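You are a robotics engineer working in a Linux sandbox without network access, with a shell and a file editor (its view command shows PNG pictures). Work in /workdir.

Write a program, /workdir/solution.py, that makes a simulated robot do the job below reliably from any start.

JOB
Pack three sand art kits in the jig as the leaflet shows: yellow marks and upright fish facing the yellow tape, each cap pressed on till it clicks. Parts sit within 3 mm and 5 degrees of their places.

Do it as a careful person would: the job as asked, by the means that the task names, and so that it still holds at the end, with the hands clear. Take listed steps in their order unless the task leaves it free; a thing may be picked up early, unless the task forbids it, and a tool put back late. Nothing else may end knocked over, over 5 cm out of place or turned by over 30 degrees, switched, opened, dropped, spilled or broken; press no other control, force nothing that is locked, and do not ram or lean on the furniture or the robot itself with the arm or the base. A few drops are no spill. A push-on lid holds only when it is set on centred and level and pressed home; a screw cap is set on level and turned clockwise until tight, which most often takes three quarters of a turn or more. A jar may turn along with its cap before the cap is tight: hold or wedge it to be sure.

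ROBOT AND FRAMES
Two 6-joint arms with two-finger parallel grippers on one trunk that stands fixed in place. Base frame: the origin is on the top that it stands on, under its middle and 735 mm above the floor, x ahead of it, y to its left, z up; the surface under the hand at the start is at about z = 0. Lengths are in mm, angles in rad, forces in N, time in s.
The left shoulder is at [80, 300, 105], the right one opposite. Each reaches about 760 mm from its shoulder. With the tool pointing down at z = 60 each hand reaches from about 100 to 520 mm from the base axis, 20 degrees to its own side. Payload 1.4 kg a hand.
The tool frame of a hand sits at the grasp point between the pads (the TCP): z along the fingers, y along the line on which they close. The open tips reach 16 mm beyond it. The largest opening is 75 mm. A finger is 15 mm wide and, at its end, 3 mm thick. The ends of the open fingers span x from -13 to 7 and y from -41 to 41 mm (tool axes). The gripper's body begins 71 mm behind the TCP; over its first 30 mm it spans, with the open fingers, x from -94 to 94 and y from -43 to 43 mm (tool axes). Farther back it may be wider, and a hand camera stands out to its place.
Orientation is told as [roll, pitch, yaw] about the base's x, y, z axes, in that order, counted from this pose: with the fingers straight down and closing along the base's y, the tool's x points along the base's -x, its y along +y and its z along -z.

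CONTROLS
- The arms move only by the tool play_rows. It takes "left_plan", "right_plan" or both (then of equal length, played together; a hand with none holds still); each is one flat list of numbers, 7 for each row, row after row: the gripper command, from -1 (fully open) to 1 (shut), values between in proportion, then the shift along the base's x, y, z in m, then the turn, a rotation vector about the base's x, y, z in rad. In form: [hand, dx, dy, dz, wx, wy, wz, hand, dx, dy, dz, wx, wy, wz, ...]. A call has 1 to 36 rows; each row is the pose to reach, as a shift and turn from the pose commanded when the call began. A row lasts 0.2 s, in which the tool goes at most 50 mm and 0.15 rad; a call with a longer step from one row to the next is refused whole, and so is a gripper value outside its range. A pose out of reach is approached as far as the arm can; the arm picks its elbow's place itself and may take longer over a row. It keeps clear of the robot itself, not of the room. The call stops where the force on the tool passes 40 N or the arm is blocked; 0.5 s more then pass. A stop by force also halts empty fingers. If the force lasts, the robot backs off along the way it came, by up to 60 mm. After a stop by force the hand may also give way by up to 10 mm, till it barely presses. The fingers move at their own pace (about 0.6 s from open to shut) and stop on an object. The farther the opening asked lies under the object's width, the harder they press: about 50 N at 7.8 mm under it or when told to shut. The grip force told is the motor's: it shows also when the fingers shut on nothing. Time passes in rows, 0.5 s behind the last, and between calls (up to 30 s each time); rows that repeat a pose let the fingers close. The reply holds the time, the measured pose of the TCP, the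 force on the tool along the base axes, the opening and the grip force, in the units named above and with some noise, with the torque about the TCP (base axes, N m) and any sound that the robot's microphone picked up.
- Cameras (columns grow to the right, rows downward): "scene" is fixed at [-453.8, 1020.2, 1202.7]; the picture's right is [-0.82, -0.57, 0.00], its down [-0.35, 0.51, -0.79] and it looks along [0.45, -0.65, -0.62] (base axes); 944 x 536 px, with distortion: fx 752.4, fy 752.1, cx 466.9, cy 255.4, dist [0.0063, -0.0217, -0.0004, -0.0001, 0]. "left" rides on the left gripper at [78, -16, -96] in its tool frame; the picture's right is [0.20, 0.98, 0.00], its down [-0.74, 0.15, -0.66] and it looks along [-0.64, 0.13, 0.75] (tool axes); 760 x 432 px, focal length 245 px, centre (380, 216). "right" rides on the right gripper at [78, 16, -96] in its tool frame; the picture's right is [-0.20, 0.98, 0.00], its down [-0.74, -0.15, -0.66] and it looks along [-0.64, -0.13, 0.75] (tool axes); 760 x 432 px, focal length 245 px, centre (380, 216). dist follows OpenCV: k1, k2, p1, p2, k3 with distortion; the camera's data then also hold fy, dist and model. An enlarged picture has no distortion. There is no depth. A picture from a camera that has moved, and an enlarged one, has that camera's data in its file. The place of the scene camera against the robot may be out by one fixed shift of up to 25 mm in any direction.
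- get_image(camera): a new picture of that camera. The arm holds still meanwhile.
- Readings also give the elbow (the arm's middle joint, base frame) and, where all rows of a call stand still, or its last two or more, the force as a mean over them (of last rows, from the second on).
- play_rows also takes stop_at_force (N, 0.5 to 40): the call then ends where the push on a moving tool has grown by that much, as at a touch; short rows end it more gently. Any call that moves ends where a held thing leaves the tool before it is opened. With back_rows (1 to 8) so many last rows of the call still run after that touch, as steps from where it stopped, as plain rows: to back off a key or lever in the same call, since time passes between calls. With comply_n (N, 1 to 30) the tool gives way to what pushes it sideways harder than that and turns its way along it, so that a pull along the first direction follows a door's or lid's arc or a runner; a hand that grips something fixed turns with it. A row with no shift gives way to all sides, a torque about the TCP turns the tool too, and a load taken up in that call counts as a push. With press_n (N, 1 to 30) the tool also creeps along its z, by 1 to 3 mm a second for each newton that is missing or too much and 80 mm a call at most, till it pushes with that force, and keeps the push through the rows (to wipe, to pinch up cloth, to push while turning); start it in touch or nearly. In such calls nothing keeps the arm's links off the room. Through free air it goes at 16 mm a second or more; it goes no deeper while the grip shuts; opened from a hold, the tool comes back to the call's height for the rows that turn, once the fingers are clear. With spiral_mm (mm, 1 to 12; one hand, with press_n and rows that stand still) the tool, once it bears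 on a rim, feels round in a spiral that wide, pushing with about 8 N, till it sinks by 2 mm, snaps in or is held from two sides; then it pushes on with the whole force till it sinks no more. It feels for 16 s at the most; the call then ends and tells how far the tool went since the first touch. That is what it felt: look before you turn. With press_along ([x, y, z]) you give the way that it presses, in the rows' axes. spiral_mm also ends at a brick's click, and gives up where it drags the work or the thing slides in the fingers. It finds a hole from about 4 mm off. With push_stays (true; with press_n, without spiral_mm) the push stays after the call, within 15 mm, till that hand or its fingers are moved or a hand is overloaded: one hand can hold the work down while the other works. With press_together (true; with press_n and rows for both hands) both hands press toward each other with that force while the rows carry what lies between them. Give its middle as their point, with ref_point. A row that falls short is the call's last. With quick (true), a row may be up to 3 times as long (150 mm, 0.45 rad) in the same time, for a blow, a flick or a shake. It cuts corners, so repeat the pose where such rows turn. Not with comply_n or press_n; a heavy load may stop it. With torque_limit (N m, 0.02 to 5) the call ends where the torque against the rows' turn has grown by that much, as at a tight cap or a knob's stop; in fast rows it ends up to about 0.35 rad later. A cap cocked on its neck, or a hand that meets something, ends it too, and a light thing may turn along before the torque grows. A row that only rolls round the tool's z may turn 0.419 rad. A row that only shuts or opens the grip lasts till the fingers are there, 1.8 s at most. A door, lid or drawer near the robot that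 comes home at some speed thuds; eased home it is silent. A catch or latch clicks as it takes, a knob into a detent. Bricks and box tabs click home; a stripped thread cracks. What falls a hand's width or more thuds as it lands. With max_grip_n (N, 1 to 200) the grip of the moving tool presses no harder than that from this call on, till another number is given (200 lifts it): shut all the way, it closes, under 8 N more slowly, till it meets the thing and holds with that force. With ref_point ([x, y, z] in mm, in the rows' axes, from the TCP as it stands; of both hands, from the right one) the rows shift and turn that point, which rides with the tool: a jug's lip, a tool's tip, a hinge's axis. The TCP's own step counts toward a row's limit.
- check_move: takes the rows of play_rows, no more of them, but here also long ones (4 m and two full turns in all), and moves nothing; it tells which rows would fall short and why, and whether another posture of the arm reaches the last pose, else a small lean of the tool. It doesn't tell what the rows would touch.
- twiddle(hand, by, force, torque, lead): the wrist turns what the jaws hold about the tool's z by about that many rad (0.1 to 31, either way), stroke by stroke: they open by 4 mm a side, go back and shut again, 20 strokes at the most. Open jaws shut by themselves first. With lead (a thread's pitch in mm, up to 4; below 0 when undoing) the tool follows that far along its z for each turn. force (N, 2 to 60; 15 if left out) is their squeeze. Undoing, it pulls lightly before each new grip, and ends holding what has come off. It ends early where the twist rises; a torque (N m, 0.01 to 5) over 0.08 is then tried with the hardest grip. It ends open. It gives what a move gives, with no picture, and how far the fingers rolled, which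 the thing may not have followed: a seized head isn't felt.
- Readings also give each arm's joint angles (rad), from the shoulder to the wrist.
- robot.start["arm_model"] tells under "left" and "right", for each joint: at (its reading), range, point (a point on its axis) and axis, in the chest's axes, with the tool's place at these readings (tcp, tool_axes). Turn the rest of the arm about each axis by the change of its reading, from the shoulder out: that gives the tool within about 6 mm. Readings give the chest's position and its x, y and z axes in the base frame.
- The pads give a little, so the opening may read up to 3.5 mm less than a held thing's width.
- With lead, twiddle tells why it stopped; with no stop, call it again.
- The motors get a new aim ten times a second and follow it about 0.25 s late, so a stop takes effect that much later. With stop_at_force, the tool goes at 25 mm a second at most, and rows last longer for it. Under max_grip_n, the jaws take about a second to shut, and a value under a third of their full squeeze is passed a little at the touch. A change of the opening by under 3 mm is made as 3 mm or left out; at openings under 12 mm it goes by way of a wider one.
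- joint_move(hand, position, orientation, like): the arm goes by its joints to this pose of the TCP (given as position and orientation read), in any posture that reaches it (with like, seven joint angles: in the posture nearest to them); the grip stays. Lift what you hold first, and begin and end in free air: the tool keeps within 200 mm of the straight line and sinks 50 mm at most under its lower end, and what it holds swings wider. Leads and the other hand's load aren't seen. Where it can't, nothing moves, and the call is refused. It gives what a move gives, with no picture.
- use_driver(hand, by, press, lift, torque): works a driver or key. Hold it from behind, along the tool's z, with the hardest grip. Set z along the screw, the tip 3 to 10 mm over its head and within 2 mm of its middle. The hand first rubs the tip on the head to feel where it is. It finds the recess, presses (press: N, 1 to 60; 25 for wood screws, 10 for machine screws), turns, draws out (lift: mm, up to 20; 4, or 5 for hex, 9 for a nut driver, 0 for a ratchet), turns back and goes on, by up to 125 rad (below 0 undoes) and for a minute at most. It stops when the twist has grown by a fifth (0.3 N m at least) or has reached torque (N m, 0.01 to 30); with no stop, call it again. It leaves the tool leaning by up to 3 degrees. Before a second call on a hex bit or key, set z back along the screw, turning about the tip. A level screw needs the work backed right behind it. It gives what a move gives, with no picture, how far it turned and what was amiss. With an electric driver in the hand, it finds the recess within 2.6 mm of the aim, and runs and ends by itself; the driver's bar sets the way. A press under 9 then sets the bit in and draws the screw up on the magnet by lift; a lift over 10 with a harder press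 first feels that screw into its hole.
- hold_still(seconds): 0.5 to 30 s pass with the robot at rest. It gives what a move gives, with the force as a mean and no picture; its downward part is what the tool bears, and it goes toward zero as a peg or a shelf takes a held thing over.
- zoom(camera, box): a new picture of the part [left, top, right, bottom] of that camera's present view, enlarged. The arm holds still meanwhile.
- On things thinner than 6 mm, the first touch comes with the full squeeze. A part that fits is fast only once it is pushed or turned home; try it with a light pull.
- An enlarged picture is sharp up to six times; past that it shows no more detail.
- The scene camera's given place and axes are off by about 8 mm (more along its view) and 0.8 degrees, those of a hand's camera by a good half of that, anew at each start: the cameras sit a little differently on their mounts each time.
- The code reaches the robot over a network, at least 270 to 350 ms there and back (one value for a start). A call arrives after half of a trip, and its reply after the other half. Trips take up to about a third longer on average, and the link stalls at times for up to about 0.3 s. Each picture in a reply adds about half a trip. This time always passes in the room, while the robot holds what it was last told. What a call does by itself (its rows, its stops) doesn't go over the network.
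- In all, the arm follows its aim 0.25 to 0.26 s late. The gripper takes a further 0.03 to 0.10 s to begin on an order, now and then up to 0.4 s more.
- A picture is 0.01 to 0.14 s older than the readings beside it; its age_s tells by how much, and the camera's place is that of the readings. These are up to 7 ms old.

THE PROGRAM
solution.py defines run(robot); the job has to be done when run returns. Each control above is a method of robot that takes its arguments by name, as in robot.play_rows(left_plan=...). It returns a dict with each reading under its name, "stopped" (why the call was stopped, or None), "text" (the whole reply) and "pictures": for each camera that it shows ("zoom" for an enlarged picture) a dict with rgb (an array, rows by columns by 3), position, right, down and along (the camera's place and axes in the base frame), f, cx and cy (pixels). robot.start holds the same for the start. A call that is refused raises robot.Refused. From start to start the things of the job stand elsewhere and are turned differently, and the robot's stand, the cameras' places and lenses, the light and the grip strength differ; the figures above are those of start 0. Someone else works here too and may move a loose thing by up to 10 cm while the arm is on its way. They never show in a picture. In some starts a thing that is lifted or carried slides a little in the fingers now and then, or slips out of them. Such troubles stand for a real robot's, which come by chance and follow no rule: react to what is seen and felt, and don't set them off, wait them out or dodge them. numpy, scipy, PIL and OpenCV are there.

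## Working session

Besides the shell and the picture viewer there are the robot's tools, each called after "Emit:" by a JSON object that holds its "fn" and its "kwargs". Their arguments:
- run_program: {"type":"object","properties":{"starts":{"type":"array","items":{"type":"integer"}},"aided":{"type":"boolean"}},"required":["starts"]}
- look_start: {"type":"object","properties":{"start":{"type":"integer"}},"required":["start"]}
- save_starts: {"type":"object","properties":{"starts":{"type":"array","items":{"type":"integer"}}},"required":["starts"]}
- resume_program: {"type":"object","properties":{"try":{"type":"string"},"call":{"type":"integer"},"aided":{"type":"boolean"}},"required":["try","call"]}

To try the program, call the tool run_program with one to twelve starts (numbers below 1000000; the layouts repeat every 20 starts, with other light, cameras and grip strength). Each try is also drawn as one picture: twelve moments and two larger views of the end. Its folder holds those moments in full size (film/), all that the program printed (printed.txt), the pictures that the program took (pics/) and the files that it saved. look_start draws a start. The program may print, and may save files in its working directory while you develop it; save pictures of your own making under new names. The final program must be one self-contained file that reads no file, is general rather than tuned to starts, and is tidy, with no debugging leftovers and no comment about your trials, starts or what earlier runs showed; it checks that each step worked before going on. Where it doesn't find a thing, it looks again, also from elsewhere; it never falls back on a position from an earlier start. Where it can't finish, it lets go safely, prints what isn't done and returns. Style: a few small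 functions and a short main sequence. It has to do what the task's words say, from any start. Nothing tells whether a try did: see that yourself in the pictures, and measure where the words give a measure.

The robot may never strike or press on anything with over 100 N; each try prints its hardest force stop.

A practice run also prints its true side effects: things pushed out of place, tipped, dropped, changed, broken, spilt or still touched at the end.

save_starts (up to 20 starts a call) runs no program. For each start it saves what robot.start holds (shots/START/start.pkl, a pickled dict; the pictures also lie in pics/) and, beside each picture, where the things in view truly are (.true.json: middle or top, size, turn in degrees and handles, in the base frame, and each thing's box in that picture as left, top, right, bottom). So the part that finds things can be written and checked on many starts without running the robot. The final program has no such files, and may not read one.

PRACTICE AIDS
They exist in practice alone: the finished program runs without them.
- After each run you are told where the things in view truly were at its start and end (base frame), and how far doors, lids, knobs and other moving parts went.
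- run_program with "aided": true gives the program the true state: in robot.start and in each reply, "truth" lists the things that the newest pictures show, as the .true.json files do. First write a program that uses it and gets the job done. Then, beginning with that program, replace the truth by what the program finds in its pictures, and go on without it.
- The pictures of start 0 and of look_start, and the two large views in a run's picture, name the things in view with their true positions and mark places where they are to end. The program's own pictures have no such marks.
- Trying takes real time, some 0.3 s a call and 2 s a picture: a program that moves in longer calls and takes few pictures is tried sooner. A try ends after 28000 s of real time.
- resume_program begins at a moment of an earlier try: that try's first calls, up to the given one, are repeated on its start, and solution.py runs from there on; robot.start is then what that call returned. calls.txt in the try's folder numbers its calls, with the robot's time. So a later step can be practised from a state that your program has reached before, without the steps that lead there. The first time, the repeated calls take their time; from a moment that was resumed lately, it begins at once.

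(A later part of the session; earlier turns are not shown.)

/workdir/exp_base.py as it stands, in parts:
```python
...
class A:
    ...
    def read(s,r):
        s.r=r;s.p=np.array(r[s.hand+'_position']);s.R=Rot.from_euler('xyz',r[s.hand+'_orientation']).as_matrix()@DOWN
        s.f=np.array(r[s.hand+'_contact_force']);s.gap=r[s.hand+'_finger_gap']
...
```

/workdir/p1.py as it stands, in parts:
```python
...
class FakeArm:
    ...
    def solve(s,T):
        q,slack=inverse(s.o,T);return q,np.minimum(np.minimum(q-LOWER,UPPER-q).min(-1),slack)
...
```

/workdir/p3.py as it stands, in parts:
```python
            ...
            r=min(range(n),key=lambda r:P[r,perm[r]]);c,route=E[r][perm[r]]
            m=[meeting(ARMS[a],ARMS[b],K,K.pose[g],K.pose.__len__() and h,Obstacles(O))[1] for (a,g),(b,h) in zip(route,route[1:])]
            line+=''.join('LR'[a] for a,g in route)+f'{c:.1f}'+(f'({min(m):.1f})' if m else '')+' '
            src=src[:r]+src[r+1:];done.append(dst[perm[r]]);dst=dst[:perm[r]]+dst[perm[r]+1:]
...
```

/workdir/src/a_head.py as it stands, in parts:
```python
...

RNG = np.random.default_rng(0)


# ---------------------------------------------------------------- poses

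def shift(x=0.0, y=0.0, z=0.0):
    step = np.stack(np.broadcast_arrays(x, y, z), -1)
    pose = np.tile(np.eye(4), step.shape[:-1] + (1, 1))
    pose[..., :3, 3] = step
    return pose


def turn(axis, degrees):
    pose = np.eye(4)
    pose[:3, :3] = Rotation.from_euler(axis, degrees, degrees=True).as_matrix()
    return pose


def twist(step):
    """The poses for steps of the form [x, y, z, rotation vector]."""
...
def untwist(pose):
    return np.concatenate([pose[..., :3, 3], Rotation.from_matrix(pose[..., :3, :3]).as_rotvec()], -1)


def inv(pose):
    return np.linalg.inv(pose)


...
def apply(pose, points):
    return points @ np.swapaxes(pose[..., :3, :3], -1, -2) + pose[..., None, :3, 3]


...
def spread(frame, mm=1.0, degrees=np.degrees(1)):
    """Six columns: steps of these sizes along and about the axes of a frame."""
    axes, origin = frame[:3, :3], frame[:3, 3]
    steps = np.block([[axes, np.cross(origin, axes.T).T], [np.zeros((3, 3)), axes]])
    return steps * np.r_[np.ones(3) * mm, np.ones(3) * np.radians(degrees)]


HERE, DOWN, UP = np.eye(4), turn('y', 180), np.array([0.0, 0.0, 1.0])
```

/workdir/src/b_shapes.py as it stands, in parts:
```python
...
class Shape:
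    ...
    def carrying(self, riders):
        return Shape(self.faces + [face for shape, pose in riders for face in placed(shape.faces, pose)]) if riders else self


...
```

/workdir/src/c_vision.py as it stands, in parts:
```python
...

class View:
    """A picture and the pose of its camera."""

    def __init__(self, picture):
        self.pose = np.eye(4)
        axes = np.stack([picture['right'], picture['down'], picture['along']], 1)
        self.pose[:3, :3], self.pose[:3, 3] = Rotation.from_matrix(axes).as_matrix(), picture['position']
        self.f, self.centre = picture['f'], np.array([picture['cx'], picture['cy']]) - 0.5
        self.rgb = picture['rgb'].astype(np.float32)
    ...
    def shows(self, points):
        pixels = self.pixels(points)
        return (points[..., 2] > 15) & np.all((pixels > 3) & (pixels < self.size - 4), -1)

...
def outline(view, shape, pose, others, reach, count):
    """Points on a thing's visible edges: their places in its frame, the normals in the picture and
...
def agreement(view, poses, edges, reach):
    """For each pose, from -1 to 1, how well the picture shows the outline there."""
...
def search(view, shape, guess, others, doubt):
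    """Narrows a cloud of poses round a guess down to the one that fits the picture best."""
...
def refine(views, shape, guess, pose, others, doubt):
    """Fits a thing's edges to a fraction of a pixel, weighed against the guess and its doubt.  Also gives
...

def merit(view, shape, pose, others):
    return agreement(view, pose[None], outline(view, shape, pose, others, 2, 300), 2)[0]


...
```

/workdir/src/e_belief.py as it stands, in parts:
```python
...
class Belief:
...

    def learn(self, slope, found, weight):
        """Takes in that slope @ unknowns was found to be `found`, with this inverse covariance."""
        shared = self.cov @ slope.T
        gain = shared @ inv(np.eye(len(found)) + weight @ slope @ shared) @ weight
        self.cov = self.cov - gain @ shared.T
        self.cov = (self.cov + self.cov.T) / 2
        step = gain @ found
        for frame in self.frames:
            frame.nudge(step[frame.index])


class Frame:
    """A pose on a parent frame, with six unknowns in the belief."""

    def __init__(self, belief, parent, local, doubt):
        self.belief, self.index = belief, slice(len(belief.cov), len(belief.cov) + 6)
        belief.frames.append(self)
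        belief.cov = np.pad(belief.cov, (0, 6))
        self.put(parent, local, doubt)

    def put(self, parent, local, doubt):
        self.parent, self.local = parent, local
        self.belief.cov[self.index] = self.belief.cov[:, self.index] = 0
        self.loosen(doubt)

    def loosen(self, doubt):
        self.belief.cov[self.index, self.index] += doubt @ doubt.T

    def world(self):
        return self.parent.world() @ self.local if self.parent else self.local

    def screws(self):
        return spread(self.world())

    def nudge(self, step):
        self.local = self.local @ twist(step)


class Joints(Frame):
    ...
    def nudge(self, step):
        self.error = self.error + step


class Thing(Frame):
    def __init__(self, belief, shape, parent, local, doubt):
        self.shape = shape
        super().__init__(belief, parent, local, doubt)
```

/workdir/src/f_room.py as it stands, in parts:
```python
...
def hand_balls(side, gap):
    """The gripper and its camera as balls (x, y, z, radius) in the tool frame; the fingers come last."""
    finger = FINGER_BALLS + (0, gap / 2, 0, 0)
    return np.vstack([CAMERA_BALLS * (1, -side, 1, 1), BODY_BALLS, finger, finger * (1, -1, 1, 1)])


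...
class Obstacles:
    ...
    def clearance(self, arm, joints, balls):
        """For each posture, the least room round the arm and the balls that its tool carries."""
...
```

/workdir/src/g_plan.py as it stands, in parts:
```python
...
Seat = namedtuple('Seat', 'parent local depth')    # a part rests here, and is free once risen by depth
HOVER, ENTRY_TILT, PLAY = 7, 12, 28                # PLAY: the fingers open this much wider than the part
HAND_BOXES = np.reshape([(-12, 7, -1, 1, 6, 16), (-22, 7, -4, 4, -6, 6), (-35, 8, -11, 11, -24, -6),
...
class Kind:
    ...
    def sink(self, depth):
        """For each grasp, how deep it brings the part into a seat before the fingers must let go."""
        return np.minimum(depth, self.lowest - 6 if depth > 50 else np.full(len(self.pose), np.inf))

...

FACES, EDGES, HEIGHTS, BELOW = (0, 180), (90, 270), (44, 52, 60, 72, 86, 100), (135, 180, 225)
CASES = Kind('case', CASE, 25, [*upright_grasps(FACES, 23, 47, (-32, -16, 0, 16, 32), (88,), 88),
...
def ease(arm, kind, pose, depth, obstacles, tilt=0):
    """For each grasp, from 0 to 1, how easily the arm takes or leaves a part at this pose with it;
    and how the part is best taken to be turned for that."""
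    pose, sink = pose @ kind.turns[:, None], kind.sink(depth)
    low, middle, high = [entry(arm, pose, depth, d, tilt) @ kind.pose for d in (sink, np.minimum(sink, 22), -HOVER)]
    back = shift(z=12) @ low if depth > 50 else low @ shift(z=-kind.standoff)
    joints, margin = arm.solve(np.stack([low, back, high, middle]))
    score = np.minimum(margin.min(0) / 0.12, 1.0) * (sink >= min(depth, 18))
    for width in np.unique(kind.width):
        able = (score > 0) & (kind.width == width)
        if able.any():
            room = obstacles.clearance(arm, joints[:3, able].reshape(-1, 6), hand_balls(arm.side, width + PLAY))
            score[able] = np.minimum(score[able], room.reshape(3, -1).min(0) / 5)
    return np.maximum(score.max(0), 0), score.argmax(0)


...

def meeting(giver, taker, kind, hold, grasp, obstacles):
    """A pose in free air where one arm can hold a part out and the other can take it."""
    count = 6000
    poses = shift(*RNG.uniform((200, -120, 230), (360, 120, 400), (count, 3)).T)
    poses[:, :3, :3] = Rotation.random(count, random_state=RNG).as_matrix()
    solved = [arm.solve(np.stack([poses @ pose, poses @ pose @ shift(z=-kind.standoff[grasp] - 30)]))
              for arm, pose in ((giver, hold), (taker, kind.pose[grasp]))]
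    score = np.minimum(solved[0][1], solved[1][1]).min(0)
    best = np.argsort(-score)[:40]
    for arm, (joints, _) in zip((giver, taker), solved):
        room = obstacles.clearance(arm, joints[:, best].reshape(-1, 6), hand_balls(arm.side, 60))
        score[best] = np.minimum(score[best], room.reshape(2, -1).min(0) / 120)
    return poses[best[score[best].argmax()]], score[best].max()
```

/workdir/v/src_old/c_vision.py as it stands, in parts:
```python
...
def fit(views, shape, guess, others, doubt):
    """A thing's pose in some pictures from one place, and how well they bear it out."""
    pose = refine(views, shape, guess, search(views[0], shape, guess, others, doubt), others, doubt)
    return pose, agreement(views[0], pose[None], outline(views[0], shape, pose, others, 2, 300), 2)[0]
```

View /workdir/v/a.png

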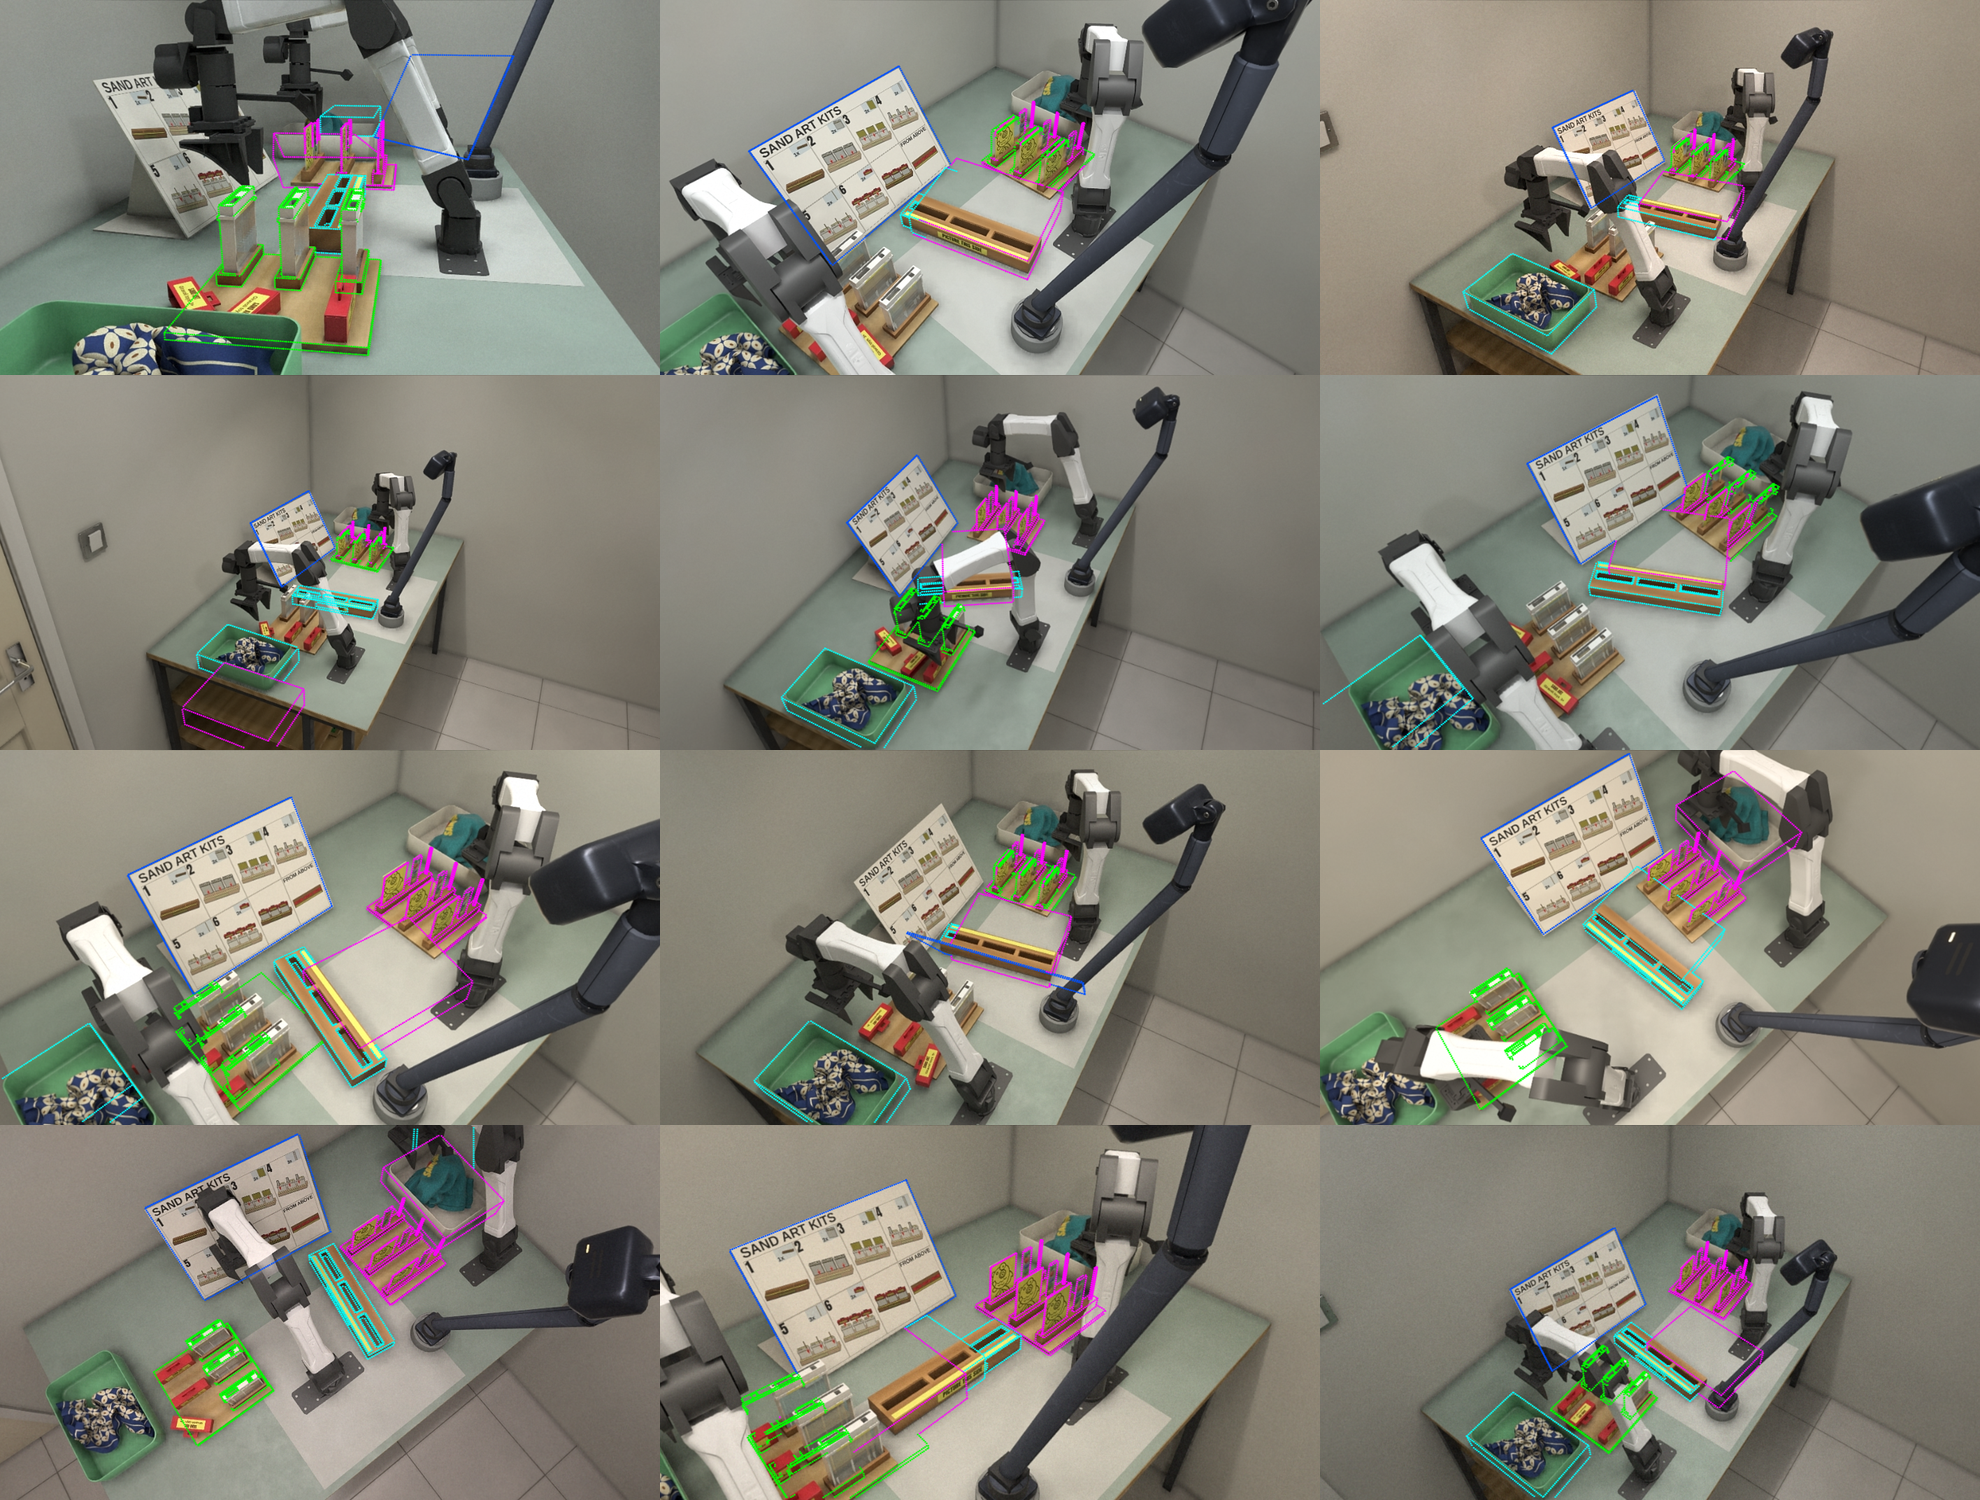

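```bash
cd /workdir && python - <<'E'
s=open('src/c_vision.py').read()
i=s.index('def merit(')
s=s[:i]+'''def fit(views, shape, riders, guess, others, doubt):
    """A thing's pose in some pictures from one place, with the things that ride on it as a help."""
    whole = shape.carrying(riders)
    start = search(views[0], whole, guess, others, doubt)
    carried = [(rider, start @ local) for rider, local in riders]
    pose, weight, pull = refine(views, shape, guess, start, others + carried, doubt)
    edges = outline(views[0], whole, pose, others, 2, 300)
    return Fit(agreement(views[0], pose[None], edges, 2)[0], len(edges[0]), pose, weight, pull)


def hunt(view, shape, rests, area, others):
    """The likeliest poses of a thing that lies somewhere in an area (x0, x1, y0, y1), turned any way."""
    size, found = np.ptp(shape.bounds, axis=1).max(), []
    xs, ys = [np.arange(low + (high - low) % size / 2, high + 1, size) for low, high in np.reshape(area, (2, 2))]
    cloud = twist(RNG.uniform(-0.5, 0.5, (2500, 6)) * (size, size, 0, 0, 0, np.radians(30)))
    for x, y, yaw, rest in itertools.product(xs, ys, range(0, 360, 30), rests):
        middle = apply(inv(view.pose), np.array([[x, y, 0]]))
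        if view.shows(middle)[0]:
            reach = max(2, round(size / 30 * view.f / middle[0, 2]))
            local = turn('z', yaw) @ rest
            poses = shift(x, y) @ cloud @ local
            scores = agreement(view, poses, outline(view, shape, shift(x, y) @ local, [], reach, 50), reach)
            found.append((scores.max(), poses[scores.argmax()]))
    return [pose for _, pose in sorted(found, key=lambda pair: -pair[0])[:10]]
'''
s=s.replace('''class View:''','''Fit = namedtuple('Fit', 'merit count pose weight pull')


class View:''')
open('src/c_vision.py','w').write(s)

s=open('src/e_belief.py').read()
i=s.index('    def learn(');j=s.index('class Frame')
s=s[:i]+'''    def learn(self, thing, viewer, found):
        """Takes in a fit; however sharp the picture, it is trusted to 0.25 mm and 0.2 degrees at best."""
        slope, floor = self.slope(thing, viewer), spread(HERE, 0.25, 0.2) ** 2
        shared = self.cov @ slope.T
        gain = shared @ inv(np.eye(6) + found.weight @ (slope @ shared + floor))
        self.cov = self.cov - gain @ found.weight @ shared.T
        self.cov = (self.cov + self.cov.T) / 2
        step = gain @ found.pull
        for frame in self.frames:
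            frame.nudge(step[frame.index])


'''+s[j:]
s=s.replace('''    def world(self):
        return self.parent.world() @ self.local if self.parent else self.local
''','''    def fade(self, keep, doubt):
        """Lets an error that doesn't last give way to a new one."""
        self.local = twist(untwist(self.local) * keep)
        self.belief.cov[self.index] *= keep
        self.belief.cov[:, self.index] *= keep
        self.loosen(doubt * np.sqrt(1 - keep ** 2))

    def rides(self, frame):
        return self.parent is frame or bool(self.parent and self.parent.rides(frame))

    def world(self):
        return self.parent.world() @ self.local if self.parent else self.local
''')
i=s.index('class Thing')
s=s[:i]+'''class Thing(Frame):
    """A frame with a shape.  A part must rise by `depth` to come free, and has a `seat` once it is packed."""

    def __init__(self, belief, shape, parent, local, doubt, depth=0):
        self.shape, self.depth, self.seat = shape, depth, None
        super().__init__(belief, parent, local, doubt)
'''
open('src/e_belief.py','w').write(s)

s=open('src/f_room.py').read()
s+='''

def find_way(start, goal, free):
    """Postures that lead from start to goal and are all free, found by growing a tree from each end."""
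    def line(a, b):
        return np.linspace(a, b, int(abs(b - a).max() / 0.03) + 2)

    def grow(tree, aim):
        path = min(tree, key=lambda path: np.linalg.norm((path[-1] - aim) * (2, 2, 2, 1, 1, 1)))
        steps = line(path[-1], aim)
        good = free(steps)
        tree.append(np.vstack([path, steps if good.all() else steps[:good.argmin() * 3 // 4]]))
        return tree[-1]

    trees, aim = [[start[None]], [goal[None]]], goal
    for attempt in range(600):
        ours = grow(trees[attempt % 2], aim)
        theirs = grow(trees[1 - attempt % 2], ours[-1])
        if np.allclose(ours[-1], theirs[-1]):
            way = np.vstack([ours, theirs[::-1]])[::1 - 2 * (attempt % 2)]
            for _ in range(60 if attempt else 0):
                a, b = np.sort(RNG.integers(-5, len(way) + 5, 2)).clip(0, len(way) - 1)
                if a < b and free(line(way[a], way[b])).all():
                    way = np.vstack([way[:a], line(way[a], way[b]), way[b + 1:]])
            return way
        aim = np.clip(start + (goal - start) * RNG.random() + RNG.normal(size=6) * 0.7, LOWER + 0.1, UPPER - 0.1)
    raise Setback('no free way')
'''
open('src/f_room.py','w').write(s)
s=open('src/a_head.py').read()
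s=s.replace('''RNG = np.random.default_rng(0)
''','''RNG = np.random.default_rng(0)


class Setback(Exception):
    """A step didn't work; the robot takes stock and plans anew."""
''')
open('src/a_head.py','w').write(s)

s=open('src/g_plan.py').read()
i=s.index('def meeting(')
s=s[:i]+'''def meeting(giver, taker, hold, grasp, backs, obstacles):
    """A pose in free air where one arm can hold a part out and the other can take it."""
    poses = shift(*RNG.uniform((150, -150, 200), (400, 150, 480), (5000, 3)).T)
    poses[:, :3, :3] = Rotation.random(len(poses), random_state=RNG).as_matrix()
    for size in (1, 0.6, 0.3, 0):
        solved = [arm.solve(np.stack([poses @ pose, poses @ pose @ shift(z=-back)]))
                  for arm, pose, back in zip((giver, taker), (hold, grasp), backs)]
        score = np.minimum(solved[0][1], solved[1][1]).min(0)
        best = np.argsort(-score)[:60]
        for arm, (joints, _) in zip((giver, taker), solved):
            room = obstacles.clearance(arm, joints[:, best].reshape(-1, 6), hand_balls(arm.side, 60))
            score[best] = np.minimum(score[best], room.reshape(2, -1).min(0) / 200)
        best = best[np.argsort(-score[best])[:20]]
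        steps = RNG.normal(size=(60, 20, 6)) * size * (50, 50, 50, 0.3, 0.3, 0.3)
        poses = np.vstack([poses[best], *(poses[best] @ twist(steps))])
    return poses[0], score[best[0]]
'''
s=s.replace("HOVER, ENTRY_TILT, PLAY = 7, 12, 28 ","HOVER, ENTRY_TILT, PLAY = 17, 12, 28")
s=s.replace("self.lowest - 6 if","self.lowest - 17 if").replace("back = shift(z=12) @ low if depth > 50","back = shift(z=10) @ low if depth > 50")
s=s.replace("(44, 52, 60, 72, 86, 100)","(52, 60, 68, 76, 88, 100)")
open('src/g_plan.py','w').write(s)
s=open('p3.py').read()
s=s.replace("K,K.pose[g],K.pose.__len__() and h,","K.pose[g],K.pose[h],K.standoff[[g,h]]+10,").replace("({min(m):.1f})","({min(m):.2f})")
open('p3.py','w').write(s)
E
export OMP_NUM_THREADS=1 OPENBLAS_NUM_THREADS=1; time python p3.py
```

```text
case 138 72 0.11552194917034236 0.13430500030517578
board 340 226 0.04757785467128028 0.9107005596160889
strip 318 232 0.03647007634191685 1.589531421661377
stick 67 48 0.05524615727333482 1.625178575515747
cap 164 108 0.06558596073765616 1.8183274269104004
 0 | case L0.5 RLR1.1(0.60) LRL1.1(0.62) | board R0.0 R0.2 R0.4 | strip R0.0 R0.0 R0.1 | cap L0.1 LRL1.3(0.43) LR0.6(0.18) 
 1 | case L0.0 L0.0 L0.0 | board L0.1 L0.6 RLR1.1(0.53) | strip L0.2 R0.4 RLR1.2(0.40) | cap L0.1 LR1.0(0.24) LRL1.3(0.28) 
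 2 | case L0.0 L0.1 L0.1 | board R0.1 R0.1 R0.3 | strip R0.1 R0.1 R0.2 | cap L0.1 L0.1 LRL1.8(0.38) 
 3 | case R0.1 R0.1 L0.2 | board R0.1 R0.1 R0.6 | strip R0.1 R0.1 R0.1 | cap L0.1 LR0.7(0.22) LRL1.2(0.33) 
 4 | case L0.0 L0.1 L0.3 | board R0.1 R0.2 R0.4 | strip R0.0 R0.1 R0.1 | cap L0.1 LR0.7(0.21) LR0.9(0.17) 
 5 | case L0.0 L0.0 L0.0 | board L0.1 R0.1 L0.8 | strip R0.1 L0.1 L0.4 | cap L0.9 LR1.1(0.21) LRL1.2(0.31) 
 6 | case L0.0 R0.1 R0.6 | board R0.5 R0.6 R0.7 | strip R0.1 R0.3 RLR1.1(0.44) | cap LR0.7(0.77) LR1.1(0.40) LR0.7(0.35) 
 7 | case R0.1 R0.3 LR1.0(0.76) | board R0.5 R0.7 RL1.0(0.73) | strip R0.3 R0.4 RLR1.1(0.45) | cap L0.3 R1.0 LR0.7(0.85) 
 8 | case L0.0 L0.1 L0.4 | board R0.1 R0.2 L0.4 | strip R0.1 R0.1 R0.2 | cap LR0.7(0.17) LRL1.2(0.27) L0.3 
 9 | case L0.0 L0.0 L0.0 | board R0.6 LRL1.1(0.60) LRL1.6(0.53) | strip L0.3 L0.3 L0.3 | cap L0.1 L0.8 LRL1.2(0.42) 
10 | case L0.0 R0.1 L0.1 | board R0.4 L0.5 R0.5 | strip R0.1 R0.2 R0.2 | cap L0.1 L0.1 R1.2 
11 | case L0.1 L0.2 L0.7 | board R0.0 R0.2 R0.4 | strip R0.0 R0.0 R0.1 | cap L0.7 LR0.7(0.24) L0.8 
12 | case L0.0 L0.0 R0.1 | board R0.4 R0.7 LR1.0(0.78) | strip R0.1 R0.8 RLR1.2(0.44) | cap L0.1 LR0.7(0.21) L0.7 
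13 | case L0.1 R0.1 R0.3 | board R0.2 R0.6 R0.8 | strip R0.1 R0.4 R1.0 | cap LR0.7(0.22) LRL1.3(0.23) L0.5 
14 | case L0.0 L0.0 L0.1 | board R0.1 R0.3 LRL1.2(0.48) | strip R0.1 R0.6 LRL1.2(0.45) | cap L0.1 LR0.8(0.90) LR1.1(0.49) 
15 | case RLR1.1(0.60) RLR1.1(0.61) RLR1.1(0.62) | board R0.1 R0.2 R0.4 | strip R0.0 R0.0 R0.1 | cap LR0.6(0.25) RLR1.3(0.62) LR0.7(0.23) 
16 | case L0.1 L0.1 L0.4 | board R0.1 R0.1 R0.4 | strip R0.0 R0.1 R0.1 | cap LR0.7(0.14) LR0.7(0.22) LR0.7(0.23) 
17 | case L0.0 L0.1 L0.1 | board R0.1 R0.2 R0.4 | strip R0.0 R0.1 R0.2 | cap L0.1 L0.3 LR0.7(0.19) 
18 | case L0.1 L0.5 RLR1.1(0.64) | board R0.0 R0.2 R0.4 | strip R0.0 R0.0 R0.1 | cap LR0.8(0.28) LR0.8(0.16) RLR1.2(0.41) 
19 | case L0.1 R0.1 R0.2 | board R0.3 R0.4 LR1.0(0.77) | strip R0.1 R0.3 RLR1.1(0.47) | cap L0.1 L0.2 LR0.7(0.33) 
real	0m18.165s
user	0m17.796s
sys	0m0.123s
```

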